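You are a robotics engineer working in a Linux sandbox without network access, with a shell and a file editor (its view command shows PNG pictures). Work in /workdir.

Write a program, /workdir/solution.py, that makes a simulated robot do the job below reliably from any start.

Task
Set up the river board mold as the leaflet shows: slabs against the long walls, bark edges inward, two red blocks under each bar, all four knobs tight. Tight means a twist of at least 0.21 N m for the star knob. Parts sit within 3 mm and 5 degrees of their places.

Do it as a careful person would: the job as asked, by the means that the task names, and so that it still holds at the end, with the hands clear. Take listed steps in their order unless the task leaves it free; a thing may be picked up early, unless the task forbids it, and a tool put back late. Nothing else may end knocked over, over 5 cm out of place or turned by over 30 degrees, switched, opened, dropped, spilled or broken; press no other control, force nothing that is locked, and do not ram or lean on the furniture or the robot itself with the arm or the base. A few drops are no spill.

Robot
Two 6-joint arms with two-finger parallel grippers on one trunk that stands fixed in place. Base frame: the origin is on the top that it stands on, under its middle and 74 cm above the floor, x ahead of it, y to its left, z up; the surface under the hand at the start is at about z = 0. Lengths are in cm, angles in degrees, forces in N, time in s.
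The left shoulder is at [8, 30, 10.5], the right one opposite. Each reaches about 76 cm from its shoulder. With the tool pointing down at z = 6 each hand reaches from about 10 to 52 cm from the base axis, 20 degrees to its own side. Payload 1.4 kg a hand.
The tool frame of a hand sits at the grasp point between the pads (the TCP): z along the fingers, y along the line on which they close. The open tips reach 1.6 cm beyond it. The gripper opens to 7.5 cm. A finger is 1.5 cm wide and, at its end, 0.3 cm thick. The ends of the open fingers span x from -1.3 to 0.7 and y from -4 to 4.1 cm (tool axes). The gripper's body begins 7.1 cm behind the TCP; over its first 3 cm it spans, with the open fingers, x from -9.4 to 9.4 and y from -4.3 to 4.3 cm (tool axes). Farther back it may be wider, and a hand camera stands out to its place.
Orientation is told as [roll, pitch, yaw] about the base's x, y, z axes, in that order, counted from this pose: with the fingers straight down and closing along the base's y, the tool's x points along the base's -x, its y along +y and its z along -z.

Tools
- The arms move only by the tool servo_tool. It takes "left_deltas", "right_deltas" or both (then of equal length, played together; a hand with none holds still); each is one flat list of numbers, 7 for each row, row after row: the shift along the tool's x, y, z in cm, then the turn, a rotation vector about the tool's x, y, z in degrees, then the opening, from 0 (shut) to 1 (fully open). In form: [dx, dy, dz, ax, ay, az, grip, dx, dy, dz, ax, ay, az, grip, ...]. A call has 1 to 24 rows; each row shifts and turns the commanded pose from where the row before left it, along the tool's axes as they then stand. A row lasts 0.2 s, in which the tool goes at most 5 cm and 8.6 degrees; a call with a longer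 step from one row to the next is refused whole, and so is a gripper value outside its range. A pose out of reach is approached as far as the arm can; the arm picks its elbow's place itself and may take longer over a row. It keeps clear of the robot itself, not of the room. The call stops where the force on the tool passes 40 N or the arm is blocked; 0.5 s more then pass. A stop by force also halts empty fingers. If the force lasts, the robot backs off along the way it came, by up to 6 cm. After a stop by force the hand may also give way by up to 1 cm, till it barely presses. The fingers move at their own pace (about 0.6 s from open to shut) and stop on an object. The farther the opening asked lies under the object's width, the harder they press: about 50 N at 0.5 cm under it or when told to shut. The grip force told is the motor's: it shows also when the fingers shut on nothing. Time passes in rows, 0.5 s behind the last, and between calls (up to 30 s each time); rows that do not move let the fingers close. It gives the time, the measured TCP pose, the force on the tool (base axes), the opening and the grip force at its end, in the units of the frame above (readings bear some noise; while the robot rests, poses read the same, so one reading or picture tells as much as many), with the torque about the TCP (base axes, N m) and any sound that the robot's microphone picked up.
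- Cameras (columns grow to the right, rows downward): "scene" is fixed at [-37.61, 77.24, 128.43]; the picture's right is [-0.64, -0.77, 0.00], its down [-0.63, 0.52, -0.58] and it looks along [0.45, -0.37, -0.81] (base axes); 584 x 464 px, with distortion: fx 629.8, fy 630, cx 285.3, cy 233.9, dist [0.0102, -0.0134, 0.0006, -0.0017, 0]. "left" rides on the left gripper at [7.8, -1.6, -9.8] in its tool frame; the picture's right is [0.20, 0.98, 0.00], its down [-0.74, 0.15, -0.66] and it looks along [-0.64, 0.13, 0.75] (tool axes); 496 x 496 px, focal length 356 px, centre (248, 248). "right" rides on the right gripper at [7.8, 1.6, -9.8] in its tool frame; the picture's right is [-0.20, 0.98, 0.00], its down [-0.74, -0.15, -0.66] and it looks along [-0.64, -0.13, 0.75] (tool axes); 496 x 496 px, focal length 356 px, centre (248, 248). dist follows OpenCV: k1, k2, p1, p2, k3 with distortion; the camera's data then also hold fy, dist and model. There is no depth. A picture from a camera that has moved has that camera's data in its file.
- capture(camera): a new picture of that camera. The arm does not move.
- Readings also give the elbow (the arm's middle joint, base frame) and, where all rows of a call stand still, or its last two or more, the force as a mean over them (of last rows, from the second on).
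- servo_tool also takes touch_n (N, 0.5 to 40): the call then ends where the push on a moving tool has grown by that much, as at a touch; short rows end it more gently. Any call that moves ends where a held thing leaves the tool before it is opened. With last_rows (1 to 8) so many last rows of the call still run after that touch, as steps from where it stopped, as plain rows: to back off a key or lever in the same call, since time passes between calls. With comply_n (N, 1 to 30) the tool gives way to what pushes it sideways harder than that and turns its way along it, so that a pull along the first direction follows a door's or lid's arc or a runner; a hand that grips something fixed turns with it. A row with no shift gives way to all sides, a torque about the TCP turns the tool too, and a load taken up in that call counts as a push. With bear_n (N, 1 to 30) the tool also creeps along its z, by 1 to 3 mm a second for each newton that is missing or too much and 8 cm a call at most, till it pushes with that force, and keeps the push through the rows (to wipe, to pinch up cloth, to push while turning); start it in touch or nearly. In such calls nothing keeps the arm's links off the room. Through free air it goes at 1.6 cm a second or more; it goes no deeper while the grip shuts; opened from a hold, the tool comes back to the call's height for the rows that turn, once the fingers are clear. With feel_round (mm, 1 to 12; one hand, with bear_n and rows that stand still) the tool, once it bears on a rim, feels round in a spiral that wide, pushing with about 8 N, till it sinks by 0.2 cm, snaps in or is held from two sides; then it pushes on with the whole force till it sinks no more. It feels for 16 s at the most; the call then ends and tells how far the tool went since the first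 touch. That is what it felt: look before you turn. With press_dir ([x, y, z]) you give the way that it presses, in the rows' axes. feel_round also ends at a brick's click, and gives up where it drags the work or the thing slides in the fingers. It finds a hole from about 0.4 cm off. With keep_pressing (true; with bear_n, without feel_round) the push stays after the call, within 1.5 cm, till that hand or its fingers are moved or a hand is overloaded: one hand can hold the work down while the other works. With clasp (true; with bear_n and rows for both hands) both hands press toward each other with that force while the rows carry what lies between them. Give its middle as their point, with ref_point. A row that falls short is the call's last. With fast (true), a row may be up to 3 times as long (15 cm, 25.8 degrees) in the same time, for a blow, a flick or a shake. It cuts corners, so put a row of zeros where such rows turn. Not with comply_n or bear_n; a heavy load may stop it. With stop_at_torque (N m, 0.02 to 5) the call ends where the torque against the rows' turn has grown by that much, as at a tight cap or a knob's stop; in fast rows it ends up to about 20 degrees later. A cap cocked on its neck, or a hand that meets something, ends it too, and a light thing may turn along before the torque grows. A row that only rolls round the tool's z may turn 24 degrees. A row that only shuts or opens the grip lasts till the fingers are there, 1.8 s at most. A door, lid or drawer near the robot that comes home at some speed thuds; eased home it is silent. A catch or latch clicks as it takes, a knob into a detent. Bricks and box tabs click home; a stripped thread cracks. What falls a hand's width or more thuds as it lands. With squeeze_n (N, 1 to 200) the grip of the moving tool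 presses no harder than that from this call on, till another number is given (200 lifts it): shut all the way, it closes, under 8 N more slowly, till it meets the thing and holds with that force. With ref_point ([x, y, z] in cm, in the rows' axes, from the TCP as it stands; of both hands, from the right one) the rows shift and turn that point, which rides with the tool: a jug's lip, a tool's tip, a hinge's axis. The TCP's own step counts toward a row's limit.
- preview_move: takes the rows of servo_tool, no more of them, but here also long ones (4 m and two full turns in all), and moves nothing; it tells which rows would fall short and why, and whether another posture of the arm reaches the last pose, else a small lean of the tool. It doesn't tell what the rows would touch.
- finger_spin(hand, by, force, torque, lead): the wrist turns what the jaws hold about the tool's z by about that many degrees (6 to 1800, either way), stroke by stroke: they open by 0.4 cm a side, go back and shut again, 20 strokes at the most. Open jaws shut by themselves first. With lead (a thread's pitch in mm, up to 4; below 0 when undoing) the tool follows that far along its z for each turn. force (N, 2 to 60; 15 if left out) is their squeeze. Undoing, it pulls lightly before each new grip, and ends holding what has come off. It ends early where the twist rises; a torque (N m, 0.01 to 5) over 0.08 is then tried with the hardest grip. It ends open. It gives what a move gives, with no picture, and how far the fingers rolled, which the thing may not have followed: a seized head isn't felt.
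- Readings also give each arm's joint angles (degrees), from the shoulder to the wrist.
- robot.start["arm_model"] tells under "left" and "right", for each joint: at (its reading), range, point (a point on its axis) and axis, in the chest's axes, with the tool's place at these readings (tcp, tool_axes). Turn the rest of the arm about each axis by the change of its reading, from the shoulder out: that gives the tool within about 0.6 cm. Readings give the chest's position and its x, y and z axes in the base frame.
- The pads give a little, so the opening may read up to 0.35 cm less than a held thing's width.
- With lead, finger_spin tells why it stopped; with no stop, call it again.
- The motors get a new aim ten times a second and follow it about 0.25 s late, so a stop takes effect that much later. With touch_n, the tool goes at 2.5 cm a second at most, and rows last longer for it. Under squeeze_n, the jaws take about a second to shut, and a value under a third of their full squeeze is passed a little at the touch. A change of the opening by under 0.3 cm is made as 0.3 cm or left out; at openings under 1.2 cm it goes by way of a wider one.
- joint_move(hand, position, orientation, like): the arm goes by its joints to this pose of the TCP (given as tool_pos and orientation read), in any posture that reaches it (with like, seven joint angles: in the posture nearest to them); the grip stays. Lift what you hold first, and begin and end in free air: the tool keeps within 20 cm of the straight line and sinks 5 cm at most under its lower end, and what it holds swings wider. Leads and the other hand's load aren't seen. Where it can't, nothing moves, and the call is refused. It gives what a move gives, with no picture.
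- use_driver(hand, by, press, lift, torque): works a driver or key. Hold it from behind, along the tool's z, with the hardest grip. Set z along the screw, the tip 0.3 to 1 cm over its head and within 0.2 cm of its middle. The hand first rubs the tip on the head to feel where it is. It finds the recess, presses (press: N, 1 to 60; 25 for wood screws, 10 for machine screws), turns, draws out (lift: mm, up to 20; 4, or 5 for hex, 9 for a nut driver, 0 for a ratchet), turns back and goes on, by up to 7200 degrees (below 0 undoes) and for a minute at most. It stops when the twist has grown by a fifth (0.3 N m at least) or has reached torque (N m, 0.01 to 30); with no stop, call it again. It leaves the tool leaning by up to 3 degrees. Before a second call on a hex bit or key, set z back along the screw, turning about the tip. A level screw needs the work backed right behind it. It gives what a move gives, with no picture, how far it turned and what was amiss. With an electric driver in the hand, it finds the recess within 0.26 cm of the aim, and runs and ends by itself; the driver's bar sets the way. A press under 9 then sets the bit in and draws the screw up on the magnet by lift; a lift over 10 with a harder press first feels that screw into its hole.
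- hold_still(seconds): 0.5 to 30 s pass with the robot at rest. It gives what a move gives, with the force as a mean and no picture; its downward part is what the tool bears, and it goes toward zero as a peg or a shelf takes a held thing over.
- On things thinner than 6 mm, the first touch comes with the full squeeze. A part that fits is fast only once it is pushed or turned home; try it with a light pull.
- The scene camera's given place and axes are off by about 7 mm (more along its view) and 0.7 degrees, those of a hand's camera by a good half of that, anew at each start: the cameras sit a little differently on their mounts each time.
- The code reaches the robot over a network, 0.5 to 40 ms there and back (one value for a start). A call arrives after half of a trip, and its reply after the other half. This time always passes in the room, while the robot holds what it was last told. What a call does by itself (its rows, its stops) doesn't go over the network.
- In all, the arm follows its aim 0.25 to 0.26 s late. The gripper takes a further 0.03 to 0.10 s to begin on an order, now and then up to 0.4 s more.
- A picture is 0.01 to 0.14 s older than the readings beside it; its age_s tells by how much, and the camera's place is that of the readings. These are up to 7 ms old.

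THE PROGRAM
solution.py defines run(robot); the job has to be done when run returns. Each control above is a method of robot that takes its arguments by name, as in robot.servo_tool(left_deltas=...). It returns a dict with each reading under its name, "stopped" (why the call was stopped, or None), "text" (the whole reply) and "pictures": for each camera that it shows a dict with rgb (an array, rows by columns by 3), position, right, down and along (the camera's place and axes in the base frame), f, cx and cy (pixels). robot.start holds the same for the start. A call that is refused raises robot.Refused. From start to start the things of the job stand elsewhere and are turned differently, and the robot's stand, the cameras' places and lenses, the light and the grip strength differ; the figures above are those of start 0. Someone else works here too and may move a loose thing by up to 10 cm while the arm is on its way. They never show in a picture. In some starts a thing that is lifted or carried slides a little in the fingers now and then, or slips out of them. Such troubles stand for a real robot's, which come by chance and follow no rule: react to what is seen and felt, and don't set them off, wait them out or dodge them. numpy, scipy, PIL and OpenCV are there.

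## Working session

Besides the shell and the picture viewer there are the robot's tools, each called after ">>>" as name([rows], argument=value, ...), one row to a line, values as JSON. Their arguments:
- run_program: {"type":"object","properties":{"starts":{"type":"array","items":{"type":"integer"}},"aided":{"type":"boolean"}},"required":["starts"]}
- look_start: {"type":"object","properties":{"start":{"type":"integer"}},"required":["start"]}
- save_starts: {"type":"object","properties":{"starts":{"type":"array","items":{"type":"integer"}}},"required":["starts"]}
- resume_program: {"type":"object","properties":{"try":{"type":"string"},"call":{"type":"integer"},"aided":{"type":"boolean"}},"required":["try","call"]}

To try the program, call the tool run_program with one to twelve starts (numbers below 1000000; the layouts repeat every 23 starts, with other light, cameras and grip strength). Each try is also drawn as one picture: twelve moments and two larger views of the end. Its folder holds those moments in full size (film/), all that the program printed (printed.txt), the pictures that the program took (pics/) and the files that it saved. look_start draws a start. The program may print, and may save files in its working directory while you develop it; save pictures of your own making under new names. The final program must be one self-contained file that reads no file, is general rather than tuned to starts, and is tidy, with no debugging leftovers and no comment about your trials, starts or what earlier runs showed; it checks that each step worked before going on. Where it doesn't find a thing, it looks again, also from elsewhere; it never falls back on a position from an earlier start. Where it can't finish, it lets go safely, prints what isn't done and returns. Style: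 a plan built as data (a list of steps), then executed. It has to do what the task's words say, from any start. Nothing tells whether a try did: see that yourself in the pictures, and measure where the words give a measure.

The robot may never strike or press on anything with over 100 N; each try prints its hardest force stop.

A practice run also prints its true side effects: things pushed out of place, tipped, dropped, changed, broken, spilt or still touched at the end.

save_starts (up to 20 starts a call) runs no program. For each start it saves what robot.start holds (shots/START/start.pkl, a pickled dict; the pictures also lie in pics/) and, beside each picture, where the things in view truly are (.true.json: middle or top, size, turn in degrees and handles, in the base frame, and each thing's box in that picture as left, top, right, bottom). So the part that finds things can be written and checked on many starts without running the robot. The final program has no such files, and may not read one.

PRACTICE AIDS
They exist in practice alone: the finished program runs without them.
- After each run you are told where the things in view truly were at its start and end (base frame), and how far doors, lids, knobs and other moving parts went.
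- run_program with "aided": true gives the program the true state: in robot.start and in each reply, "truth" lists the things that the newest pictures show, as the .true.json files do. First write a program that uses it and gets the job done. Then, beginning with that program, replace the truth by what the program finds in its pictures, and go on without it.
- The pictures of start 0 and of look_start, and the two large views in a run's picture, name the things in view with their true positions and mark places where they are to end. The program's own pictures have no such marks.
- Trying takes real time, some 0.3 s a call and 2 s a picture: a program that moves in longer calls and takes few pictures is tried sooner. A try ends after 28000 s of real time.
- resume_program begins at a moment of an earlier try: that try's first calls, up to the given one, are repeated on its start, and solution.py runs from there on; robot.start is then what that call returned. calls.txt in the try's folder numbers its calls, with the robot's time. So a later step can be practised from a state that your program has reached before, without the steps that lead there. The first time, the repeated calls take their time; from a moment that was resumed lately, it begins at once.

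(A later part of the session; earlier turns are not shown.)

```bash
cd /workdir; cat src/p6*.py
```

```text
# ---------------------------------------------------------------- choosing grasps, stopovers and paths

# The robot's own camera pole and the feet of its arms: x, y, radius, height.
POSTS = ((0, 0, 5.0, 80), (6, 30, 4.8, 13.5), (6, -30, 4.8, 13.5))
# The room that the robot keeps round an upper arm, between a forearm and the pole, and round a parked arm.
UPPER_ARM_ROOM, POLE_ROOM, PARKED_ROOM = 5.1, 8.0, 10.5
UPPER_ARM_RADIUS = 3.5
HOVER = 0.5
LAST_RESORT = 0.2

# Shares of a path's way and of its wrist roll: rolling all along, or only in the middle of the way.
STAGES = ([(0, 0), (1, 1)], [(0, 0), (0.3, 0), (0.7, 1), (1, 1)])

# A way to take a part: the tool's pose in the part's frame before and after the fingers shut, and their opening.
Take = namedtuple("Take", "arm approach grasp opening worth")

# A turn of a knob: the tool's first pose over the seat, the angle, and the opening for the way back.
Stroke = namedtuple("Stroke", "tool angle opening")
TWIST_STEP = rad(7.5)


def alike(part, T):
    """The poses that are as good as T, by the part's symmetry."""
    return [T @ pose(yaw=yaw) for yaw in np.arange(0, 2 * np.pi - 0.01, part.shape.period or np.pi / 6)]


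def grasps(part, pitch):
    handling = part.handling
    height = handling.tip + 0.55 * np.cos(pitch) + 0.6 * abs(np.sin(pitch))
    spins = np.arange(0, 2 * np.pi - 0.01, min(np.pi, part.shape.period or np.pi / 6))
    tool = pose(-handling.shift, 0, height, pitch=pitch) @ DOWN @ pose(z=0.55 - FINGER_TIP)
    return [pose(*handling.middle, yaw=spin) @ tool for spin in spins]


def rolled(part, grasp, roll):
    """A grasp tipped about a thin part's length. The part tips with it as the fingers shut."""
    pivot = part.handling.tip + 1.0
    return pose(z=pivot + 1.2 * abs(np.sin(roll)), roll=roll) @ pose(z=-pivot) @ grasp


def drawn_back(T):
    """A leaning tool's pose, drawn back along the table."""
    return pose(*-3.5 * T[:2, 2]) @ T


class Planner:
    """Judges poses and paths against the arms' reach and against all that stands on the table."""

    def __init__(self, world, room, arms):
        self.world, self.room, self.arms = world, room, arms
        self.missed = []

    def clearance(self, points, radii=0.0, skip=None):
        """The least gap between these balls and anything but the table and the part to be skipped."""
        z, cells = points[:, 2], self.room.cells(points)
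        columns = [(gaps[cells], height) for height, gaps in self.room.gaps.items()]
        columns += [(np.hypot(points[:, 0] - x, points[:, 1] - y) - radius, height) for x, y, radius, height in POSTS]
        gaps = [np.maximum(beside, z - height) for beside, height in columns]
        for part in self.world.parts:
            if part.known and part is not skip and not isinstance(part.parent, str):
                local = carry(inverse(self.world.place(part)), points)
                if np.hypot(local[:, 0], local[:, 1]).min() < part.shape.high[0] + 9:
                    gaps += [np.maximum(low - local, local - high).max(axis=1) for low, high in part.shape.blocks]
        return np.min(np.array(gaps) - radii)

    def hand_clearance(self, arm, T, opening, skip=None):
        points, radii = gripper_balls(arm.hand, round(opening, 1))
        return self.clearance(carry(T, points), radii, skip)

    def body_clearance(self, arm, q, opening):
        """The least gap that a posture leaves beyond the room which the robot keeps round its own parts."""
        T, (foot, shoulder, elbow, wrist, *_), _ = arm.chain.forward(q)
        points, radii = gripper_balls(arm.hand, round(opening, 1))
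        points, other = carry(T, points), np.array([1, -0.9 * foot[1]])
        return min(np.min(from_segment(points, shoulder, elbow) - 0.6 * radii) - UPPER_ARM_ROOM,
                   from_segment(np.zeros((1, 2)), elbow[:2], wrist[:2])[0] - POLE_ROOM,
                   np.min(np.linalg.norm(points[:, :2] - other, axis=1) - radii) - PARKED_ROOM)

    def ease(self, arm, T, opening, part):
        """How freely the hand can be at T and lift from there: 2 at best, 0 if it cannot."""
        _, q, room = arm.reckon(T)
        if room < rad(2) or not rad(10) < q[2] < rad(148):
            return 0
        if any(hand == arm.hand and np.dot(apart(T, tool), (1, 4)) < 1.5 for hand, tool in self.missed):
            return 0
        gap = min(self.hand_clearance(arm, at, opening, part) for at in (raised(T, 0.5), arm.truly(arm.lifted(q, 3))))
        own, spare = self.body_clearance(arm, q, opening), arm.chain.limits[5, 1] - abs(q[5])
        if gap < 0.2 or own < -1.0:
            return 0
        ease = np.clip(min(gap, own) / 1.5, 0, 1) + min(room / rad(7), spare / rad(20), 1)
        return ease * min((q[2] - rad(10)) / BENT, 1) * (1 if own > 0.2 else LAST_RESORT / 2)

    def take_ease(self, arm, part, T):
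        """The ease of taking a part with the tool at T, and the opening for it."""
        width = part.handling.width
        return max((self.ease(arm, T, opening, part) * worth, opening)
                   for opening, worth in ((min(width + 3.0, FULLY_OPEN), 1.0), (width + 1.6, 0.75)))

    def seat_ease(self, part, grasp, seat):
        """The ease of bringing a part so held down onto its seat, and the best of the like poses there."""
        handling, arm = part.handling, self.arms["left"]
        best = (0, seat)
        for goal in alike(part, seat):
            T = self.world.place(self.world.base) @ goal @ grasp
            if arm.reckon(raised(T, handling.ledges[0] + HOVER + 0.2))[2] > rad(1.5):
                best = max(best, (self.ease(arm, T, handling.width + 0.6, part), goal), key=lambda option: option[0])
        return best

    def stroke(self, part, seat):
        """The longest turn that the hand can give a knob on this seat."""
        arm, centre = self.arms["left"], self.world.place(self.world.base) @ seat
        yaws = arm.chain.bearing(centre[:2, 3]) - heading(centre) + np.arange(16, -17, -1) * TWIST_STEP
        tools = [pose(z=0.3, yaw=yaw) @ grasps(part, 0)[0] for yaw in yaws]
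        reached = [arm.reckon(raised(centre @ T, part.handling.ledges[0] + HOVER))[2] > rad(1.5) for T in tools]
        eases = {opening: np.array([self.ease(arm, centre @ T, opening, part) for T in tools]) * reached
                 for opening in (FULLY_OPEN, part.handling.width + 1.8)}
        for wanted, steps, opening in itertools.product((LAST_RESORT, 0), (24, 16, 8, 6, 5), eases):
            ease, first = max((eases[opening][i:i + steps + 1].min(), i) for i in range(len(tools) - steps))
            if ease > wanted:
                return Stroke(tools[first], steps * TWIST_STEP, opening)
        raise Trouble("the hand has no room to turn a knob")

    def stopovers(self, part, now, hand="left", farthest=41, form=None):
        """Free places on the table for a part (in this form) in reach of an arm, the nearest to a pose first."""
        foot = self.arms[hand].chain.foot
        yaws = [0.0] if part.shape.round else heading(now) + np.arange(12) * np.pi / 6
        spots = [pose(*(foot + radius * np.array([np.cos(bearing), np.sin(bearing)])), yaw=yaw)
                 for radius in range(25, farthest + 1, 4) for bearing in rad(np.arange(-84, 91, 6)) for yaw in yaws]
        spots.sort(key=lambda T: np.dot(apart(T, now), (1, 6)) + 0.6 * abs(np.linalg.norm(T[:2, 3] - foot) - 33))
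        points = SHAPES[form or part.form].points[::3] * [1, 1, 0]
        for T in spots:
            outline = carry(T, points)
            known = self.room.bare[self.room.cells(outline)] > 0
            if known.mean() > 0.8 and self.clearance(outline, skip=part) > (3.0 if part.shape.round else 2.0):
                yield T

    def takes(self, part):
        """The ways to take a part from where it lies, the best first."""
        now, found = self.world.place(part), []
        for rolls in ([0], rad([-12, 12]), rad([-22, 22])) if part.form == "end wall" else ([0],):
            for roll, pitch, arm in itertools.product(rolls, rad(part.handling.pitches), self.arms.values()):
                for grasp in grasps(part, pitch):
                    approach = rolled(part, grasp, roll)
                    ease, opening = self.take_ease(arm, part, now @ approach)
                    found += [Take(arm, approach, grasp, opening, ease - 2 * abs(pitch))] if ease else []
            if found:
                break
        return sorted(found, key=lambda take: -take.worth)

    def takeable(self, form, T):
        """Whether either hand could easily take a part of this form at T."""
        part = Part(form, None)
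        return any(self.take_ease(arm, part, T @ grasp)[0] > 1.0 for arm in self.arms.values()
                   for pitch in rad(part.handling.pitches) for grasp in grasps(part, pitch))

    def tumble(self, part):
        """A take of a part that is not upright, a free place, and the pose over that place in which to let it go."""
        (tip, opening, form), takes = TIPPING[part.form], self.takes(part)
        tips = alike(part, raised(tip, -np.min(part.shape.points @ tip[2, :3])))
        for wanted, arm in itertools.product((1.7, 0.6), self.arms.values()):
            points, radii = gripper_balls(arm.hand, opening)
            pairs = [(take, tip) for take in takes for tip in tips
                     if take.arm is arm and np.all((carry(tip @ take.grasp, points)[:, 2] > radii)[radii > 0])][:3]
            for spot in self.stopovers(part, self.world.place(part), arm.hand, 61, form) if pairs else ():
                for take, tip in pairs:
                    T = spot @ tip @ take.grasp
                    if all(self.ease(arm, at, opening, part) > wanted for at in (T, drawn_back(T))):
                        if form == part.kind or self.takeable(form, spot):
                            return take, spot, tip
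        raise Trouble(f"no way to stand the {part.kind} up was found")

    def route(self, part, seats):
        """The next carry of a part: a take, and either the number of one of these seats or a stopover on the table."""
        left, takes = self.arms["left"], self.takes(part)
        steepest = np.cos(rad(5 if part.shape.round else 25))
        for take in takes:
            if take.arm is left and -take.grasp[2, 2] > steepest and take.worth > min(0.6, takes[0].worth - 0.3):
                ease, index = max((self.seat_ease(part, take.grasp, seat)[0], i) for i, seat in enumerate(seats))
                if ease:
                    return take, index, None
        finals = [grasp for grasp in grasps(part, 0) if any(self.seat_ease(part, grasp, seat)[0] for seat in seats)]
        for wanted in (1.6, 0.01) if takes and finals else ():
            for spot in self.stopovers(part, self.world.place(part)):
                if any(self.take_ease(left, part, spot @ grasp)[0] > wanted for grasp in finals):
                    for take, goal in itertools.product(takes[:3], alike(part, spot)):
                        if self.ease(take.arm, goal @ take.grasp, take.opening, part) > wanted:
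                            return take, None, goal
        raise Trouble(f"no way to carry the {part.kind} was found")

    def handiest(self, tools, opening, part):
        """Of these poses for the left hand, one that has room round it and needs little turning."""
        arm = self.arms["left"]
        return max(tools, key=lambda T: self.ease(arm, T, opening, part) + arm.reckon(T)[2] - 0.5 * apart(T, arm.tool())[1])

    def ways(self, arm, goal):
        """Lists of postures that lead to a goal: first the direct ones, then those that roll the wrist in the open."""
        ends = arm.joint_path([])[0], goal
        heights = [arm.truly(q)[2, 3] for q in ends]
        levels = [level for level in (0, 9, 11, 13, 15.5, 18, 21, 25, 30) if level == 0 or level > min(heights)]

        def at(level):
            return [arm.lifted(q, max(0, level - height)) for q, height in zip(ends, heights)]

        for stages, level in itertools.product(STAGES, levels):
            first, last = at(level)
            yield [first + (last - first) * np.r_[[way] * 5, roll] for way, roll in stages] + [goal]
        for level, swing in itertools.product((11, 14, 18), rad([20, 0, -20, 40])):
            first, last = at(level)
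            hub = np.r_[swing, arm.lifted(arm.chain.home, max(0, level - arm.chain.tool[2, 3]))[1:5]]
            yield [first, np.r_[hub, first[5]], np.r_[hub, last[5]], last, goal]

    def path(self, arm, goal):
        """The postures through which an arm gets to the goal posture with room round its hand and load."""
        points, radii = gripper_balls(arm.hand, round(arm.opening, 1))
        if arm.held:
            load = carry(DOWN @ pose(*self.world.x[arm.held.slot]), arm.held.shape.points[::3])
            points, radii = np.r_[points, load], np.r_[radii, np.zeros(len(load))]

        def gap(q, cloud):
            own = from_segment(cloud, *arm.chain.forward(q)[1][1:3]) - UPPER_ARM_RADIUS
            return min(self.clearance(cloud, radii), np.min(np.minimum(cloud[:, 2] - 2.5, own) - radii))

        options = []
        for postures in self.ways(arm, goal):
            path = arm.joint_path(postures)
            clouds = [carry(arm.truly(q), points) for q in path]
            gaps = np.array([gap(q, cloud) for q, cloud in zip(path, clouds)])
            ramps = [gaps[end] + 0.25 * np.array([np.abs(cloud - clouds[end]).max() for cloud in clouds]) for end in (0, -1)]
            shortfalls = np.maximum(np.minimum(2.2, np.minimum(*ramps)) - gaps, 0)
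            if shortfalls.max() < 0.3:
                print('  way',len(options)) if len(postures)==5 and len(options)>2 and np.allclose(postures[1][:5],postures[2][:5]) else 0  #DEV
                return postures
            options.append((np.sum(shortfalls ** 2), postures))
        print('  tight path %.2f'%min(o[0] for o in options))  #DEV
        return min(options, key=lambda option: option[0])[1]
```

```bash
cd /workdir; grep -n "checkpoint" runs/047_start105/full.txt; awk '/checkpoint 572/{f=1} f' runs/047_start105/full.txt | grep -v settle | cut -c1-260 | head -170
```

```text
26: == checkpoint 54  t=86
64: == checkpoint 81  t=146
122: == checkpoint 128  t=211
211: == checkpoint 185  t=301
306: == checkpoint 247  t=382
367: == checkpoint 290  t=431
472: == checkpoint 364  t=519
513: == checkpoint 407 trouble t=647
514: == checkpoint 409  t=650
550: == checkpoint 436  t=700
608: == checkpoint 466 trouble t=734
610: == checkpoint 468  t=736
686: == checkpoint 525  t=813
762: == checkpoint 572  t=853
785: == checkpoint 591 trouble t=896
787: == checkpoint 593  t=898
821: == checkpoint 624 trouble t=980
822: == checkpoint 626  t=982
844: == checkpoint 642 trouble t=1010
846: == checkpoint 644  t=1012
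880: == checkpoint 676 trouble t=1099
881: == checkpoint 678  t=1101
 == checkpoint 572  t=853
   excess 1.3
   excess 6.8
    [pic 113]
   follow block 0.97 0.5
 pick block right [  2.98 -17.66   0.01] moved 0.04 0.3
MISSED block 4.05
   excess 12.8
   excess 11.9
    [pic 114]
   follow block 0.97 0.5
 pick block right [  2.96 -17.66   0.  ] moved 0.02 0.1
MISSED block 4.05
   excess 18.3
Trouble with the block: the right arm fell short
 == checkpoint 591 trouble t=896
   excess 1.8
 == checkpoint 593  t=898
   excess 4.9
    [pic 115]
   follow block 0.99 0.5
 pick block right [  2.95 -17.7   -0.  ] moved 0.04 0.2
MISSED block 4.05
   excess 7.0
  way 28
   excess 6.6
    [pic 116]
   follow block 1.0 0.5
 pick block right [  3.03 -17.66   0.01] moved 0.09 0.6
MISSED block 4.05
   excess 5.5
  way 27
   excess 6.4
    [pic 117]
   follow block 0.92 0.5
 pick block right [  2.9  -17.73   0.01] moved 0.15 0.1
MISSED block 4.05
   excess 8.7
Trouble with the block: the right arm was stopped: stopped in row 2 (right hand): the arm was blocked (arm near the robot's body); the commanded pose is now the measured one
 == checkpoint 624 trouble t=980
 == checkpoint 626  t=982
   excess 7.7
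    [pic 118]
   follow block 0.94 0.5
 pick block right [  2.92 -17.71   0.02] moved 0.04 0.4
MISSED block 3.94
   excess 14.1
   excess 9.7
    [pic 119]
   follow block 0.96 0.5
 pick block right [  2.9  -17.69   0.02] moved 0.03 0.5
MISSED block 3.94
   excess 16.0
Trouble with the block: the right arm fell short
 == checkpoint 642 trouble t=1010
   excess 2.2
 == checkpoint 644  t=1012
   excess 6.1
    [pic 120]
   follow block 0.96 0.5
 pick block right [  2.92 -17.7    0.02] moved 0.02 0.1
MISSED block 3.94
   excess 11.9
  way 28
   excess 7.1
    [pic 121]
   follow block 0.96 0.5
 pick block right [  3.02 -17.69   0.03] moved 0.10 0.4
MISSED block 3.94
   excess 7.0
  way 28
   excess 7.2
    [pic 122]
   follow block 0.94 0.5
 pick block right [  2.9  -17.7    0.03] moved 0.12 0.3
MISSED block 3.94
   excess 11.9
Trouble with the block: the right arm was stopped: stopped in row 7 (right hand): the arm was blocked (arm near the robot's body); the commanded pose is now the measured one
 == checkpoint 676 trouble t=1099
 == checkpoint 678  t=1101
Not done: blocks on the slabs; slabs checked once more; blocks checked once more; bars over the studs; knobs tight
calls 681 pics 123 real 1494 robot 1310
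```

```bash
cd /workdir; cat src/p7*.py src/p8*.py
```

```text
# ---------------------------------------------------------------- the work

KIT = ["base"] + ["long wall"] * 2 + ["walnut slab", "maple slab"] + ["end wall", "bar"] * 2 + ["block", "knob"] * 4


def vantage(swing, reach, side):
    """A posture from which a hand's camera looks steeply down, to the inner (1) or outer (-1) side of its arm."""
    shoulder, elbow, wrist, tilt = {"near": (-28, 102, 82, 22), "middle": (-10, 88, 81, 22), "far": (10, 66, 78, 27)}[reach]
    return rad([swing, shoulder, elbow, wrist, 90 - side * tilt, side * 104])


VANTAGES = {
    "left": [vantage(0, "near", -1), vantage(-20, "near", -1), vantage(-70, "near", -1), vantage(-55, "middle", -1),
             vantage(-60, "far", -1), vantage(-40, "far", -1), vantage(-20, "far", -1), vantage(-70, "far", 1),
             vantage(-90, "near", 1), vantage(-45, "near", 1), vantage(-5, "far", 1), vantage(5, "middle", 1),
             vantage(60, "far", 1)],
    "right": [vantage(70, "far", -1), vantage(45, "middle", -1), vantage(60, "far", 1), vantage(40, "middle", 1),
              vantage(45, "near", 1), vantage(20, "middle", 1), vantage(15, "near", 1), vantage(-15, "near", 1),
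              vantage(-5, "middle", -1), vantage(-5, "near", -1)]}
PARKED = {"left": vantage(-25, "near", 1), "right": vantage(-30, "near", -1)}

STILL = np.r_[0.03, 0.03, 0, 0, 0, rad(0.1)]
IN_HAND = np.r_[0.3, 0.1, 0.2, rad([1.5, 2.5, 1.5])]
SLIDES = (0.25 * IN_HAND, IN_HAND, IN_HAND * [3, 1, 4, 1, 4, 1])
SEATED = np.r_[0.12, 0.12, 0.12, rad([0.7, 0.7, 1.0])]

# The share of its edges that a fallen part has to show. It is low, as a knob may come to rest on any of its lobes.
FALLEN_FIT = 0.35

# How far aside of and above its seat a part may seem. Studs and slots guide the walls, so only a gross miss counts.
LEEWAY = {"long wall": (0.7, 0.9), "end wall": (0.6, 0.9), "block": (0.18, 0.35), "bar": (0.3, 0.35)}

# The reach of the strokes with which a part feels for its way, and each try's direction and shift to the side.
SWEEP = 1.1
SWEEPS = [(rad(angle), aside) for angle, aside in
          ((0, 0), (45, 0), (0, 0.3), (180, 0.3), (135, 0), (90, 0.3), (270, 0.3), (180, 0))]

# A slab is laid off its wall by a finger's room. Its way down leads one end and then the other past the end walls.
SLAB_GAP, SLAB_TILT = 1.35, rad(4)
SLAB_WAY = ((0.35, 4.3), (0.35, 3.0), (-0.15, 3.0), (-0.15, 1.6))
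KNOB_TORQUE, THREAD = 0.3, 6 * 2 * np.pi


class Workshop:
    """The two arms, what is known of the table, and the skills that the plan calls on."""

    def __init__(self, robot):
        self.robot, self.world, self.room = robot, World(KIT), Room()
        self.arms = {hand: Arm(robot, hand, self.world) for hand in ("left", "right")}
        self.left = self.arms["left"]
        self.planner = Planner(self.world, self.room, self.arms)

    # ---- looking

    def survey(self):
        """Finds the errors of arms and cameras, the parts, and what else stands on the table."""
        world, views = self.world, []
        first = {hand: View(self.robot.start["pictures"][hand], arm.reading) for hand, arm in self.arms.items()}
        for hand, arm in self.arms.items():
            arm.swing([arm.lifted(arm.reading.q, 6), PARKED[hand] if hand == "right" else VANTAGES[hand][0]])
        for hand, arm in self.arms.items():
            for q in VANTAGES[hand]:
                arm.swing([q])
                views.append(arm.picture())
            arm.swing([PARKED[hand]])
            if not any(world.match_fingers(view) for view in [first[hand]] + views[-len(VANTAGES[hand]):]):
                raise Trouble(f"the {hand} camera does not show its fingers")
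        prior = world.P.copy()
        for view in views:
            self.read(view, least=0.8)
        world.P = prior
        for part in world.parts:
            world.loosen(part.slot, lying(2.0, rad(6)))
        for view in views:
            self.read(view, least=0.62)
        for view in views:
            world.open(view)
            self.room.add(world, view)
        self.room.finish(world)
        for arm in self.arms.values():
            arm.narrow_limits()
        print('survey',sum(p.known for p in world.parts),np.degrees(world.x[:6]))  #DEV

    def read(self, view, least):
        """Sets a picture right by the parts that are known, and looks for the others in it."""
        world = self.world
        world.open(view)
        known = world.in_view(view)
        share = world.match(view, known) if known else None
        absent = set()
        for part in world.parts if share is None or share > 0.45 else ():
            if part.known and part.parent is None and vacant(world, view, part):
                part.known = False
            if not part.known and part.kind not in absent and not discover(world, view, part, least):
                absent.add(part.kind)

    def seek(self, part):
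        """Looks for a part from above, first where it was last and then all over the table."""
        world, last = self.world, self.world.place(part)[:2, 3]
        part.known = False
        looks = [(arm, q + [shift, 0, 0, 0, 0, 0], shift) for shift in (0, rad(-11))
                 for hand, arm in self.arms.items() for q in VANTAGES[hand]]
        looks.sort(key=lambda look: np.linalg.norm(look[0].truly(look[1])[:2, 3] - last) - 200 * look[2])
        for arm, q, _ in looks:
            self.travel(arm, q)
            view = arm.picture()
            if rediscover(world, view, part, world.camera(view)[:2, 3], VIEW_RADIUS):
                return self.room.finish(world)
        raise Trouble(f"the {part.kind} was not found")

    def sight_loose(self, arm, part):
        """Looks at a part that lies on the table."""
        world, view, spreads = self.world, arm.picture(), [lying(0.5, rad(2.5))]
        if not (world.follow(view, [part], spreads, 0.7)
                or rediscover(world, view, part, world.place(part)[:2, 3], 13)
                or not part.upright and world.follow(view, [part], spreads, FALLEN_FIT)):
            self.seek(part)

    def sight_held(self, arm, view, fresh=False):
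        """Measures how a part that was just taken sits in the fingers, or whether it has slid since."""
        world, part = self.world, arm.held
        if not arm.holds(part):
            raise Trouble(f"the {part.kind} is not in the fingers")
        x, P = world.x.copy(), world.P.copy()
        if world.follow(view, [part], SLIDES, 0.65 if part.upright else FALLEN_FIT) is False:
            raise Trouble(f"the {part.kind} does not show in the fingers")
        if not fresh and np.dot(apart(pose(*x[part.slot]), pose(*world.x[part.slot])), (1, part.shape.high[0])) < 0.2:
            world.x, world.P = x, P
        print('   held',np.r_[self.world.x[part.slot[:3]],np.degrees(self.world.x[part.slot[3:]])],arm.reading.opening)  #DEV

    def sight_mold(self, view):
        """Sets the picture right by the base and what is seated on it."""
        world, held = self.world, self.left.held
        if held:
            free = np.ones_like(view.clear)
            world.blot(view, free, held)
            view.clear &= cv2.erode(free, np.ones((11, 11), np.uint8))
        parts = [world.base] + [part for part in world.parts if part.known and part.parent is world.base]
        if world.follow(view, parts, [STILL, lying(0.4, rad(1.5))], 0.55) is False:
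            yaw = world.base.slot[5]
            before = world.x[yaw]
            self.left.lift(3.0)
            self.seek(world.base)
            world.x[yaw] = before + wrap(world.x[yaw] - before, world.base.shape.period)
            raise Trouble("the mold was not where it was expected")

    # ---- carrying

    def remoteness(self, part):
        """How far a part lies from the left arm."""
        return np.linalg.norm(self.world.place(part)[:2, 3] - self.left.chain.foot) if part.known else np.inf

    def park(self, but=None):
        for arm in self.arms.values():
            if arm is not but and np.abs(arm.reading.q - PARKED[arm.hand]).max() > 0.1:
                arm.swing(self.planner.path(arm, PARKED[arm.hand]))

    def travel(self, arm, q):
        """Takes an arm to a posture, with the other one out of its way."""
        self.park(but=arm)
        arm.swing(self.planner.path(arm, q))

    def travel_over(self, arm, T, height):
        _, q, room = arm.reckon(T)
        if room < 0:
            raise Trouble(f"the {arm.hand} arm does not reach")
        self.travel(arm, arm.lifted(q, height))

    def grasp_of(self, arm):
        """The tool's pose in the frame of the part that it holds."""
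        return inverse(DOWN @ pose(*self.world.x[arm.held.slot]))

    def pick(self, part, take):
        """Takes a part. Tells whether it did: not if it was moved meanwhile, or slid in the fingers."""
        world, arm = self.world, take.arm
        planned, form, height = world.place(part), part.form, min(part.shape.height, 3.0) + 1.3
        arm.opening = take.opening
        self.travel_over(arm, planned @ take.approach, height)
        here, on_table = arm.reading, part.parent is None
        self.sight_loose(arm, part)
        now = min(alike(part, world.place(part)), key=lambda T: apart(T, planned)[1])
        distance, angle = apart(now, planned)
        print(' pick',part.form,arm.hand,numbers(now)[[0,1,5]],'moved %.2f %.1f'%(distance,np.degrees(angle)))  #DEV
        T = now @ take.approach
        if arm.reading is not here or part.form != form or distance > 1.5 or angle > rad(15) or arm.reckon(T)[2] < rad(0.5):
            return False
        arm.settle(arm.truly(arm.lifted(arm.reckon(T)[1], height)), within=0.3)
        if arm.settle(T, within=0.18) < part.handling.tip + 0.2:
            arm.grip(0)
        else:
            self.planner.missed.append((arm.hand, T))
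        if not arm.holds(part):
            print('MISSED',part.form,arm.reading.opening)  #DEV
            if arm.opening == 0:
                part.form = min([form] + part.forms, key=lambda form: abs(HANDLING[form].width - arm.reading.opening))
            arm.grip(take.opening)
            arm.lift(height)
            return False
        arm.held, arm.grasp = part, take.grasp
        world.put(part, arm.hand, DOWN @ inverse(take.grasp), IN_HAND)
        arm.lift(2.5)
        self.sight_held(arm, arm.picture(), fresh=True)
        slid = inverse(take.grasp) @ self.grasp_of(arm)
        if on_table and (abs(slid[2, 3]) > 0.7 or slid[2, 2] < np.cos(rad(12))):
            print('SLID',part.kind,numbers(slid))  #DEV
            self.set_down(arm, now, take.opening)
        return arm.held is part

    def let_go(self, arm, opening, parent, T, spread):
        """Opens the fingers on a part that rests at T."""
        part, arm.held = arm.held, None
        self.world.put(part, parent, T, spread)
        arm.aim = blend(arm.aim, arm.reading.tool, 0.5)
        arm.grip(0, LIGHT_SQUEEZE)
        arm.grip(opening, LIGHT_SQUEEZE)

    def set_down(self, arm, goal, opening):
        """Puts the held part on the table."""
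        part, T = arm.held, goal @ self.grasp_of(arm)
        if apart(T, arm.tool())[0] > 3:
            self.travel_over(arm, T, 2.0)
            arm.settle(raised(T, 0.8), within=0.4)
        for depth in (0.5, 0.8, 1.1):
            arm.glide(raised(T, -depth), pace=0.3)
            x, y, z, *_, yaw = numbers(self.world.place(part, arm.reading))
            if z < 0.15 or arm.reading.force[2] > 5:
                break
        print(' set down',numbers(self.world.place(part, arm.reading)))  #DEV
        self.let_go(arm, opening, None, pose(x, y, yaw=yaw), lying(0.2, rad(1.5)))
        arm.lift(part.shape.height + 1.5)

    def stand_up(self, part):
        """Tips a fallen part into its next form on a free place, and draws the fingers away from it."""
        take, spot, tip = self.planner.tumble(part)
        if self.pick(part, take):
            arm, T = take.arm, spot @ tip @ self.grasp_of(take.arm)
            self.travel_over(arm, T, 2.0)
            arm.settle(raised(T, 0.8), within=0.3)
            arm.settle(raised(T, -0.15), within=0.3, touching=True)
            print(' tipped',numbers(inverse(spot@tip)@self.world.place(part,arm.reading)),np.degrees(arm.reading.q),arm.reading.force)  #DEV
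            _, opening, part.form = TIPPING[part.form]
            self.let_go(arm, opening, None, spot, lying(0.3, rad(2)))
            part.known = not part.upright
            arm.go([drawn_back(arm.aim)], pace=0.25)
            arm.lift(5.0)

    def unload(self, arm):
        """Puts what a hand holds on a free place of the table. If the hand is empty, its part counts as lost."""
        part, world = arm.held, self.world
        arm.grip(0)
        if arm.reading.opening < 0.5:
            world.put(part, None, pose(*arm.tool()[:2, 3]), FLAT)
            arm.held, part.known = None, False
            return
        arm.lift(3.0)
        opening = min(arm.reading.opening + 2.5, FULLY_OPEN)
        for spot in self.planner.stopovers(part, world.place(part, arm.reading)):
            for goal in alike(part, spot):
                if self.planner.ease(arm, goal @ arm.grasp, opening, part) > 1:
                    world.put(part, arm.hand, DOWN @ inverse(arm.grasp), IN_HAND)
                    return self.set_down(arm, goal, opening)
        raise Trouble(f"no place for the {part.kind} was found")

    def recover(self):
        """Empties both hands and draws them up."""
        for arm in self.arms.values():
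            for _ in range(3):
                try:
                    if arm.held:
                        self.unload(arm)
                    if arm.tool()[2, 3] < 16:
                        arm.grip(min(arm.reading.opening + 1.2, FULLY_OPEN) if arm.opening == 0 else arm.opening)
                        arm.lift(6.0)
                    break
                except Trouble as trouble:
                    print("While clearing a hand:", trouble)

    def fetch(self, part, seats):
        """Gets a part into the left hand, held so that it can go on one of these seats. Returns its number."""
        self.planner.missed.clear()
        for _ in range(9):
            if not part.known:
                self.seek(part)
            if not part.upright:
                self.stand_up(part)
                continue
            take, seat, stopover = self.planner.route(part, seats)
            if self.pick(part, take):
                if seat is not None:
                    return seat
                self.set_down(take.arm, stopover, take.opening)
        raise Trouble(f"the {part.kind} could not be taken")

    # ---- seating

    def tool_for(self, goal):
        """Where the tool has to be for the held part to be at this pose in the mold."""
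        return self.world.place(self.world.base) @ goal @ self.grasp_of(self.left)

    def offset(self, part, goal):
        """How far a part is off a pose in the mold: the shift of its middle, and the worst miss of its two ends."""
        world = self.world
        T = inverse(world.place(world.base) @ goal) @ world.place(part, self.left.reading)
< truncated lines 304-340 >
...ace=0.28)
        print('  sweep',10*self.offset(arm.held, goal)[0])  #DEV

    def insert(self, goal):
        """Leads the held part past its ledges and onto its seat. It never leans on one by more than a few newtons."""
        arm, ledges = self.left, self.left.held.handling.ledges
        height, sweeps = ledges[0] + HOVER, list(SWEEPS)
        self.align(raised(goal, height), within=0.08)
        arm.settle(self.tool_for(raised(goal, ledges[0] - 0.3)), within=0.2, touching=True)
        while sweeps:
            ledge = next((ledge for ledge in ledges if ledge < height + 0.7), 0)
            before, height = height, self.sink(goal, max(min(height, ledge) - 0.9, -0.55))
            if height < 0.3 or height < 0.45 and ledge == 0:
                return
            if height > before - 0.3:
                height = max(height, min((ledge for ledge in ledges if ledge > height - 0.7), default=0))
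                self.align(raised(goal, height + HOVER), within=0.12)
                self.sweep(goal, height, *sweeps.pop(0))
        raise Trouble(f"the {arm.held.kind} does not go in")

    def bring(self, part, seat):
        """Carries the held part to well over its seat, and returns the pose that it is to take there.

        A long wall hides its studs, so they are first sighted from beside.
        """
        arm, entry = self.left, part.handling.ledges[0]
        ease, goal = self.planner.seat_ease(part, self.grasp_of(arm), seat)
        if not ease:
            raise Trouble(f"the {part.kind} cannot be seated as it is held")
        for aside in (-3.5, 0) if part.kind == "long wall" else (0,):
            T = self.tool_for(goal @ pose(0, aside, entry + HOVER))
            if not aside or arm.reckon(T)[2] > rad(2):
                self.travel_over(arm, T, 1.5)
                self.look_down()
        return goal

    def release(self, goal):
        """Lets go of a seated part, as widely as there is room, and draws the fingers up."""
        arm, part = self.left, self.left.held
        openings = np.minimum(arm.reading.opening + np.array([3.4, 2.4, 1.5, 0.7]), FULLY_OPEN)
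        roomy = (o for o in openings if self.planner.hand_clearance(arm, raised(arm.tool(), 0.5), o, part) > 0.4)
        self.let_go(arm, next(roomy, openings[-1]), self.world.base, goal, SEATED)
        arm.lift(max(3.0, part.handling.ledges[0] + 0.5))

    def fit(self, part, seat):
        """Lowers a wall or a bar onto its seat."""
        goal = self.bring(part, seat)
        self.insert(goal)
        self.release(goal)

    def lay(self, goal):
        """Brings the held part exactly over its seat, all but touching it, and lets it go."""
        part, above = self.left.held, raised(goal, 0.1)
        self.align(above, within=0.08, touching=True)
        print('  laid',10*self.offset(part, goal)[0],TRU(self,part,goal))  #DEV
        if self.offset(part, above)[1].max() > 0.4:
            raise Trouble(f"the {part.kind} does not get down to its place")
        self.release(goal)

    def lay_block(self, part, seat):
        goal = self.bring(part, seat)
        self.align(raised(goal, HOVER), within=0.2)
        self.lay(goal)

    def lay_slab(self, part, seat):
        """Leads a slab between the end walls, first one end and then the other, and lays it down."""
        goal = self.bring(part, seat)
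        way = [goal @ pose(x, 0, height, pitch=-SLAB_TILT) for x, height in SLAB_WAY]
        self.align(way[0], within=0.15)
        for T in way[1:]:
            self.left.settle(self.tool_for(T), within=0.2, touching=True)
        self.look_down()
        print('  between',10*self.offset(part, way[-1])[1])  #DEV
        if self.offset(part, way[-1])[1][2] > 0.4:
            raise Trouble(f"the {part.kind} has caught on an end wall")
        self.lay(goal)

    # ---- checking

    def inspect(self, part, seat):
        """Looks at a part in the mold. Returns how far it is off its seat, like offset."""
        arm, world, expected = self.left, self.world, pose(*self.world.x[part.slot])
        goal = min(alike(part, seat), key=lambda T: apart(T, expected)[1])
        ray = (arm.tool() - world.place(part))[:3, 3]
        if np.linalg.norm(ray[:2]) > 4.5 or ray[2] > 12:
            tools = [world.place(part) @ grasp for grasp in grasps(part, 0)]
            self.travel_over(arm, self.planner.handiest(tools, part.handling.width, part), 4.0)
        arm.opening = FULLY_OPEN
        arm.lift(2.0)
        view = arm.picture()
        part.known = False
        self.sight_mold(view)
        unguided = part.kind == "block" or "slab" in part.kind
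        spreads = [lying(0.35, rad(1.5)), lying(0.9, rad(4))] if unguided else [SEATED, 4 * SEATED]
        world.put(part, world.base, expected, 0)
        if not world.follow(view, [part], spreads, 0.6):
            part.known, part.seat = False, None
            raise Trouble(f"the {part.kind} does not show at its place")
        shift, miss = self.offset(part, goal)
        print(' INSPECT',part.kind,10*shift,10*miss,TRU(self,part,goal))  #DEV
        return shift, miss

    def check(self, part, seat):
        """Makes sure that a part sits right. If it does not, it is to be taken and seated again."""
        shift, miss = self.inspect(part, seat)
        aside, above = LEEWAY[part.kind]
        if np.linalg.norm(shift[:2]) > aside + 0.025 * part.reseated or miss[2] > above:
            part.seat, part.reseated = None, part.reseated + 1
            raise Trouble(f"the {part.kind} is off its place")

    def push(self, part, start, end):
        """Pushes with shut fingers along the y axis of two poses, which lie where they first and last touch."""
        arm, start = self.left, frame(end[:3, :3], start[:3, 3])
        before = start @ pose(0, -1.0, FINGER_TIP)
        tool = self.planner.handiest([before @ pose(yaw=spin) @ DOWN for spin in (0, np.pi)], 0.0, part)
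        hand = inverse(start @ pose(y=-1.0)) @ tool
        arm.opening = 0
        self.travel_over(arm, tool, 3.5)
        for height in (1.8, 0.0):
            arm.settle(raised(tool, height), within=0.2)
        for T in (start, end):
            arm.settle(T @ pose(y=-0.15) @ hand, within=0.15, touching=True)
        print('  push',numbers(inverse(end)@arm.tool())[:3],arm.reading.force)  #DEV
        arm.glide(end @ pose(y=-1.2) @ hand, pace=0.6)
        arm.lift(3.5)
        for other in self.world.parts:
            self.world.loosen(other.slot, 2 * STILL * (other.parent is self.world.base))

    def push_home(self, part, seat):
        """Pushes a slab against the long wall by its bark edge, and to the middle by way of the end wall that it is near."""
        world, home = self.world, seat @ pose(y=SLAB_GAP)
        bark = pose(part.handling.middle[0], SLAB_BACK - part.handling.width, 0.6)
        for tries in range(6):
            shift, _ = self.inspect(part, home)
            mold, side = world.place(world.base) @ home, np.sign(shift[0])
            if shift[1] < -0.12 - 0.02 * tries:
                self.push(part, world.place(part) @ bark, mold @ bark)
            elif abs(shift[0]) > 0.16 + 0.02 * tries:
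                face = mold @ pose(side * (SLOT_X + 0.6), SLAB_BACK - WALL_FACE, 1.6, yaw=side * np.pi / 2)
                self.push(part, face, face @ pose(y=0.15))
            else:
                return
            world.put(part, world.base, home, SEATED)
        raise Trouble(f"the {part.kind} does not lie against the wall")

    # ---- screwing

    def twist(self, stud, tool, angle, step):
        """Turns the tool clockwise about a stud. Returns the angle that it got through, and whether the twist stopped it."""
        arm, before = self.left, heading(self.left.reading.tool)
        aims = [arm.reckon(stud @ pose(yaw=-yaw) @ tool)[0] for yaw in np.arange(step, angle + 1e-6, step)]
        stop = arm.play(aims, stop_at_torque=KNOB_TORQUE)
        turned = wrap(before - heading(arm.reading.tool) - np.pi / 2) + np.pi / 2
        print('  twist %.0f'%np.degrees(turned),10*(inverse(stud)@arm.tool())[:3,3],arm.reading.force,arm.reading.opening,stop)  #DEV
        return turned, bool(stop) and "torque" in stop

    def start_thread(self, part, seat):
        """Sets the held knob on its stud and turns it till it withstands a light pull."""
        arm, world, entry = self.left, self.world, part.handling.ledges[0]
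        tool, angle, opening = self.planner.stroke(part, seat)
        for way in rad([0, 45, 180, 225, 90, 135]):
            goal = seat @ pose(yaw=heading(tool) - heading(self.grasp_of(arm)))
            self.travel_over(arm, self.tool_for(raised(goal, entry + HOVER)), 0.5)
            self.look_down()
            self.align(raised(goal, entry + HOVER), within=0.07)
            arm.glide(self.tool_for(raised(goal, 0.5)), pace=0.2)
            if self.offset(part, goal)[0][2] > entry - 0.4:
                self.sweep(goal, entry - 0.2, way)
            arm.glide(self.tool_for(raised(goal, 0.2)), pace=0.2)
            print('  on stud',10*self.offset(part, goal)[0])  #DEV
            if np.linalg.norm(self.offset(part, goal)[0][:2]) < 0.5:
                stud = world.place(world.base) @ goal
                part.turned, _ = self.twist(stud, raised(self.grasp_of(arm), 0.2), angle, TWIST_STEP)
                low = arm.tool()
                arm.play([arm.reckon(raised(low, 1.8))[0]], pace=0.3)
                print('  pull',10*(arm.tool()-low)[:3,3],arm.reading.force)  #DEV
                if arm.tool()[2, 3] - low[2, 3] < 0.6:
                    arm.play([arm.reckon(low)[0]])
                    return self.let_go(arm, opening, world.base, seat, SEATED)
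            arm.lift(1.5)
        raise Trouble("the knob does not take to its thread")

    def regrip(self, stud, tool, opening):
        """Opens the fingers round a knob, turns back and takes the knob again."""
        arm = self.left
        arm.grip(opening)
        if apart(arm.tool(), stud @ tool)[0] > 1.5:
            self.travel_over(arm, stud @ tool, 3.0)
            self.sight_mold(arm.picture())
        back = wrap(heading(stud @ tool) - heading(arm.tool()) - np.pi / 2) + np.pi / 2
        yaws = np.linspace(back, 0, int(abs(back) / TWIST_STEP) + 1, endpoint=False)[1:]
        arm.go([arm.reckon(stud @ pose(z=0.6, yaw=-yaw) @ tool)[0] for yaw in yaws])
        arm.settle(stud @ tool, within=0.4)
        arm.grip(0)
        if abs(arm.reading.opening - HANDLING["knob"].width) > 0.6:
            raise Trouble("the fingers have missed the knob")

    def tighten(self, part, seat):
        """Runs a knob down, stroke by stroke, till the twist has stopped the hand twice in a row."""
        arm, world = self.left, self.world
        tool, angle, opening = self.planner.stroke(part, seat)
        while part.turned < 2 * THREAD:
            stud = world.place(world.base) @ seat
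            self.regrip(stud, tool, opening)
            turned, stopped = self.twist(stud, tool, angle, TWIST_STEP)
            part.turned += turned
            if stopped and self.twist(stud, pose(yaw=-turned) @ tool, rad(16), rad(2))[1]:
                break
        else:
            raise Trouble("the knob does not get tight")
        print(' TIGHT %.0f'%np.degrees(part.turned))  #DEV
        goal = seat @ pose(yaw=heading(inverse(stud) @ arm.tool() @ DOWN))
        world.put(part, world.base, goal, SEATED)
        arm.grip(opening)
        arm.lift(3.0)
        if part.turned < 0.8 * THREAD and self.inspect(part, goal)[0][2] > 0.3:
            raise Trouble("the knob is stuck above its bar")


# ---------------------------------------------------------------- the plan

# A step seats parts of these kinds: one skill gets a held part onto a seat, the other finishes and checks it.
Step = namedtuple("Step", "name kinds seats place finish")
ACROSS = np.pi / 2
TRIES = 5

SLABS = ["walnut slab", "maple slab"]
LONG_WALL_SEATS = [pose(yaw=side) @ pose(0, STUD_Y, PLATE_TOP) for side in (0, np.pi)]
END_WALL_SEATS = [pose(x, 0, PLATE_TOP, yaw=ACROSS) for x in (-SLOT_X, SLOT_X)]
SLAB_SEATS = [pose(yaw=side) @ pose(0, WALL_FACE - SLAB_BACK - SLAB_GAP, PLATE_TOP) for side in (0, np.pi)]
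BLOCK_SEATS = [pose(x, y, SLAB_TOP) for x in (-STUD_X, STUD_X) for y in (-BLOCK_Y, BLOCK_Y)]
BAR_SEATS = [pose(x, 0, WALL_TOP, yaw=ACROSS) for x in (-STUD_X, STUD_X)]
KNOB_SEATS = [pose(x, y, BAR_TOP) for x in (-STUD_X, STUD_X) for y in (-STUD_Y, STUD_Y)]

PLAN = [
    Step("long walls over the studs", ["long wall"], LONG_WALL_SEATS, Workshop.fit, Workshop.check),
    Step("end walls in the slots", ["end wall"], END_WALL_SEATS, Workshop.fit, Workshop.check),
    Step("slabs against the long walls", SLABS, SLAB_SEATS, Workshop.lay_slab, Workshop.push_home),
    Step("blocks on the slabs", ["block"], BLOCK_SEATS, Workshop.lay_block, Workshop.check),
    Step("slabs checked once more", SLABS, SLAB_SEATS, Workshop.lay_slab, Workshop.push_home),
    Step("blocks checked once more", ["block"], BLOCK_SEATS, Workshop.lay_block, Workshop.check),
    Step("bars over the studs", ["bar"], BAR_SEATS, Workshop.fit, Workshop.check),
    Step("knobs tight", ["knob"], KNOB_SEATS, Workshop.start_thread, Workshop.tighten),
]


def carry_out(shop, step):
    """Seats the parts of one step, the nearest first, and tries again after a trouble. Tells whether all sit."""
    parts = [part for part in shop.world.parts if part.kind in step.kinds]
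    failures = dict.fromkeys(parts, 0)
    failures = {p: 0 for p in parts if step.name not in getattr(p, 'passed', ())}  #DEV
    while failures:
        checkpoint(shop)  #DEV
        part = min(failures, key=lambda part: (failures[part], shop.remoteness(part)))
        if failures[part] == TRIES:
            return False
        try:
            if part.seat is None:
                free = [i for i in range(len(step.seats)) if all(other.seat != i for other in parts)]
                index = free[shop.fetch(part, [step.seats[i] for i in free])]
                step.place(shop, part, step.seats[index])
                part.seat = index
            step.finish(shop, part, step.seats[part.seat])
            del failures[part]
            part.passed = getattr(part, 'passed', ()) + (step.name,)  #DEV
        except (Trouble, shop.robot.Refused) as trouble:
            print(f"Trouble with the {part.kind}: {trouble}")
            failures[part] += 1
            checkpoint(shop,'trouble')  #DEV
            shop.recover()
    return True


def run(robot):
    np.set_printoptions(precision=2,suppress=True,linewidth=200)  #DEV
    shop, steps = Workshop(robot), list(PLAN)
    try:
        shop.survey()
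        while steps and carry_out(shop, steps[0]):
            steps.pop(0)
        shop.park()
    except (Trouble, robot.Refused) as trouble:
        print("Trouble:", trouble)
        shop.recover()
    print("Not done: " + "; ".join(step.name for step in steps) if steps else "The mold is set up.")
    FINAL(shop)  #DEV
```

```bash
cd /workdir; cat src/p5*.py
```

```text
# ---------------------------------------------------------------- moving an arm

ROW_SHIFT, ROW_TURN, ROWS_A_CALL = 3.5, rad(8), 24
DITHER = rad([1.0, 1.5, -1.5, 1.9, 1.9, 2.4])
DEAD_BAND, MOST_SAG = rad(0.4), rad(1.2)
# An elbow that is straighter than this leads the hand less exactly.
BENT = rad(28)
FULL_SQUEEZE, LIGHT_SQUEEZE = 200, 4


class Trouble(Exception):
    """A step did not go as planned."""


class Arm:
    """One arm. Its aim is the commanded pose, in the terms of the readings; all other poses are true ones."""

    def __init__(self, robot, hand, world):
        self.robot, self.hand, self.world = robot, hand, world
        self.chain = Chain(robot.start, hand)
        self.reading = Reading(robot.start, hand, self.chain)
        self.aim, self.opening, self.held, self.grasp = self.reading.tool, FULLY_OPEN, None, None

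    def tool(self):
        return self.world.tool(self.reading)

    def truly(self, q):
        T, points, axes = self.chain.forward(q)
        return self.world.arm_error(self.hand, points, axes, self.world.x) @ T

    def reckon(self, T):
        """What is read when the tool is at T: the pose, the joint angles and the room that they leave."""
        read, (q, room) = T, self.chain.solve(T)
        for _ in range(2 if room > -0.3 else 0):
            error = self.world.arm_error(self.hand, *self.chain.forward(q)[1:], self.world.x)
            read = inverse(error) @ T @ inverse(pose(*self.world.x[self.world.glance]))
            q, room = self.chain.solve(read, q)
        return read, q, room

    def narrow_limits(self):
        """A joint whose reading is off meets one end of its range early."""
        offsets = 1.4 * self.world.x[self.world.slots[self.hand][:6]]
        self.chain.limits -= np.c_[np.minimum(offsets, 0), np.maximum(offsets, 0)]

    def lifted(self, q, height):
        """A posture with the hand higher: straight up as far as it reaches, then by tipping the whole arm back."""
        T = self.chain.forward(q)[0]
        for share in (1, 0.66, 0.33):
            higher, room = self.chain.solve(raised(T, share * height), q)
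            if room > rad(2) and higher[2] > min(BENT, q[2] - rad(3)):
                break
        else:
            higher, share = q, 0
        return higher - [0, min(0.5, (1 - share) * height / np.linalg.norm(T[:2, 3] - self.chain.foot)), 0, 0, 0, 0]

    def note(self, reply):
        self.reading = Reading(reply, self.hand, self.chain)
        if reply["stopped"]:
            self.aim = self.reading.tool
        return reply["stopped"]

    def play(self, aims, pace=ROW_SHIFT, **options):
        """Leads the aim through these poses, and returns why it was stopped, if it was."""
        poses = [self.aim]
        for aim in aims:
            last = poses[-1]
            distance, angle = apart(last, aim)
            count = int(max(distance / pace, angle / ROW_TURN)) + 1
            poses += [blend(last, aim, (i + 1) / count) for i in range(count)]
        for first in range(0, len(poses) - 1, ROWS_A_CALL):
            chunk, rows = poses[first:first + ROWS_A_CALL + 1], []
            for before, after in zip(chunk, chunk[1:]):
                step = inverse(before) @ after
                rows += [*step[:3, 3], *np.degrees(turn_vector(step[:3, :3])), self.opening / FULLY_OPEN]
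            self.aim = chunk[-1]
            stop = self.note(self.robot.servo_tool(**{self.hand + "_deltas": [float(v) for v in rows]}, **options))
            if stop:
                return stop
        return None

    def joint_path(self, postures):
        """Postures in short steps, from that of the aim through the given ones."""
        path = [self.chain.solve(self.aim, self.reading.q)[0]]
        for q in postures:
            last = path[-1]
            count = int(np.max(np.abs(q - last) / rad([4, 3.5, 4, 6, 6, 6.5]))) + 1
            path += [last + (q - last) * (i + 1) / count for i in range(count)]
        return path

    def go(self, aims, pace=ROW_SHIFT, **options):
        stop = self.play(aims, pace, **options)
        if stop:
            raise Trouble(f"the {self.hand} arm was stopped: {stop}")

    def swing(self, postures):
        """Goes through free air. What the joints then miss beyond their friction is taken out of later aims."""
        self.go([self.chain.forward(q)[0] for q in self.joint_path(postures)[1:]])
        miss = np.abs(postures[-1] - self.chain.solve(self.reading.tool, self.reading.q)[0]).max()
        print('   excess %.1f'%np.degrees(miss)) if miss>MOST_SAG else 0  #DEV
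        self.aim = blend(self.reading.tool, self.aim, MOST_SAG / max(miss, MOST_SAG))
        if miss > rad(15):
            raise Trouble(f"the {self.hand} arm fell short")

    def lift(self, height):
        self.swing([self.lifted(self.joint_path([])[0], height)])

    def glide(self, T, pace=1.5):
        """Takes the tool to a pose along a straight line."""
        self.go([self.reckon(T)[0]], pace)

    def shaken(self, aims, sizes):
        """The aims with a to and fro of all joints laid over them, which frees the joints from their friction."""
        q = self.chain.solve(aims[0], self.reading.q)[0]
        back = inverse(self.chain.forward(q)[0])
        return [aim @ back @ self.chain.forward(q + size * DITHER)[0] for aim, size in zip(aims, sizes)]

    def settle(self, T, within=0.1, touching=False):
        """Brings the tool to rest at a pose, till the readings agree with it. Returns the distance that is left.

        Each joint's aim leads by what its friction holds back. A miss that lasts is put down to sag, which later
        aims allow for as well, unless the tool may be touching something.
        """
        wanted, goal, _ = self.reckon(T)
        sag = np.zeros(6)
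        for again in range(9):
            q = self.chain.solve(self.reading.tool, self.reading.q)[0]
            lead = DEAD_BAND * np.clip((goal - q) / rad(0.2), -1, 1)
            if again:
                sag = np.clip(sag + np.clip(0.5 * (goal - q), -DEAD_BAND, DEAD_BAND), -MOST_SAG, MOST_SAG)
            stations = [q, goal] if apart(wanted, self.reading.tool)[0] > 0.7 else [goal]
            self.go([self.chain.forward(station + lead + sag)[0] for station in stations], 0.8)
            distance, angle = apart(wanted, self.reading.tool)
            print('   settle %s %s' % (10*(self.reading.tool-wanted)[:3,3], np.degrees(turn_vector(self.reading.tool[:3,:3]@wanted[:3,:3].T))))  #DEV
            blocked = again > 0 and self.reading.tool[2, 3] > wanted[2, 3] + 0.8 or again > 2 and distance > 0.6
            if blocked or distance + 6 * angle < within * (1 + 0.05 * again ** 2):
                break
        if distance < 0.25 and not touching:
            self.aim = self.chain.forward(goal + lead)[0]
        return distance

    def grip(self, opening, squeeze=FULL_SQUEEZE):
        self.opening = opening
        self.go([self.aim], squeeze_n=squeeze)

    def holds(self, part):
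        return abs(self.reading.opening - part.handling.width) < 0.36

    def picture(self):
        view = View(self.robot.capture(camera=self.hand)["pictures"][self.hand], self.reading)
        self.world.open(view)
        return view
```

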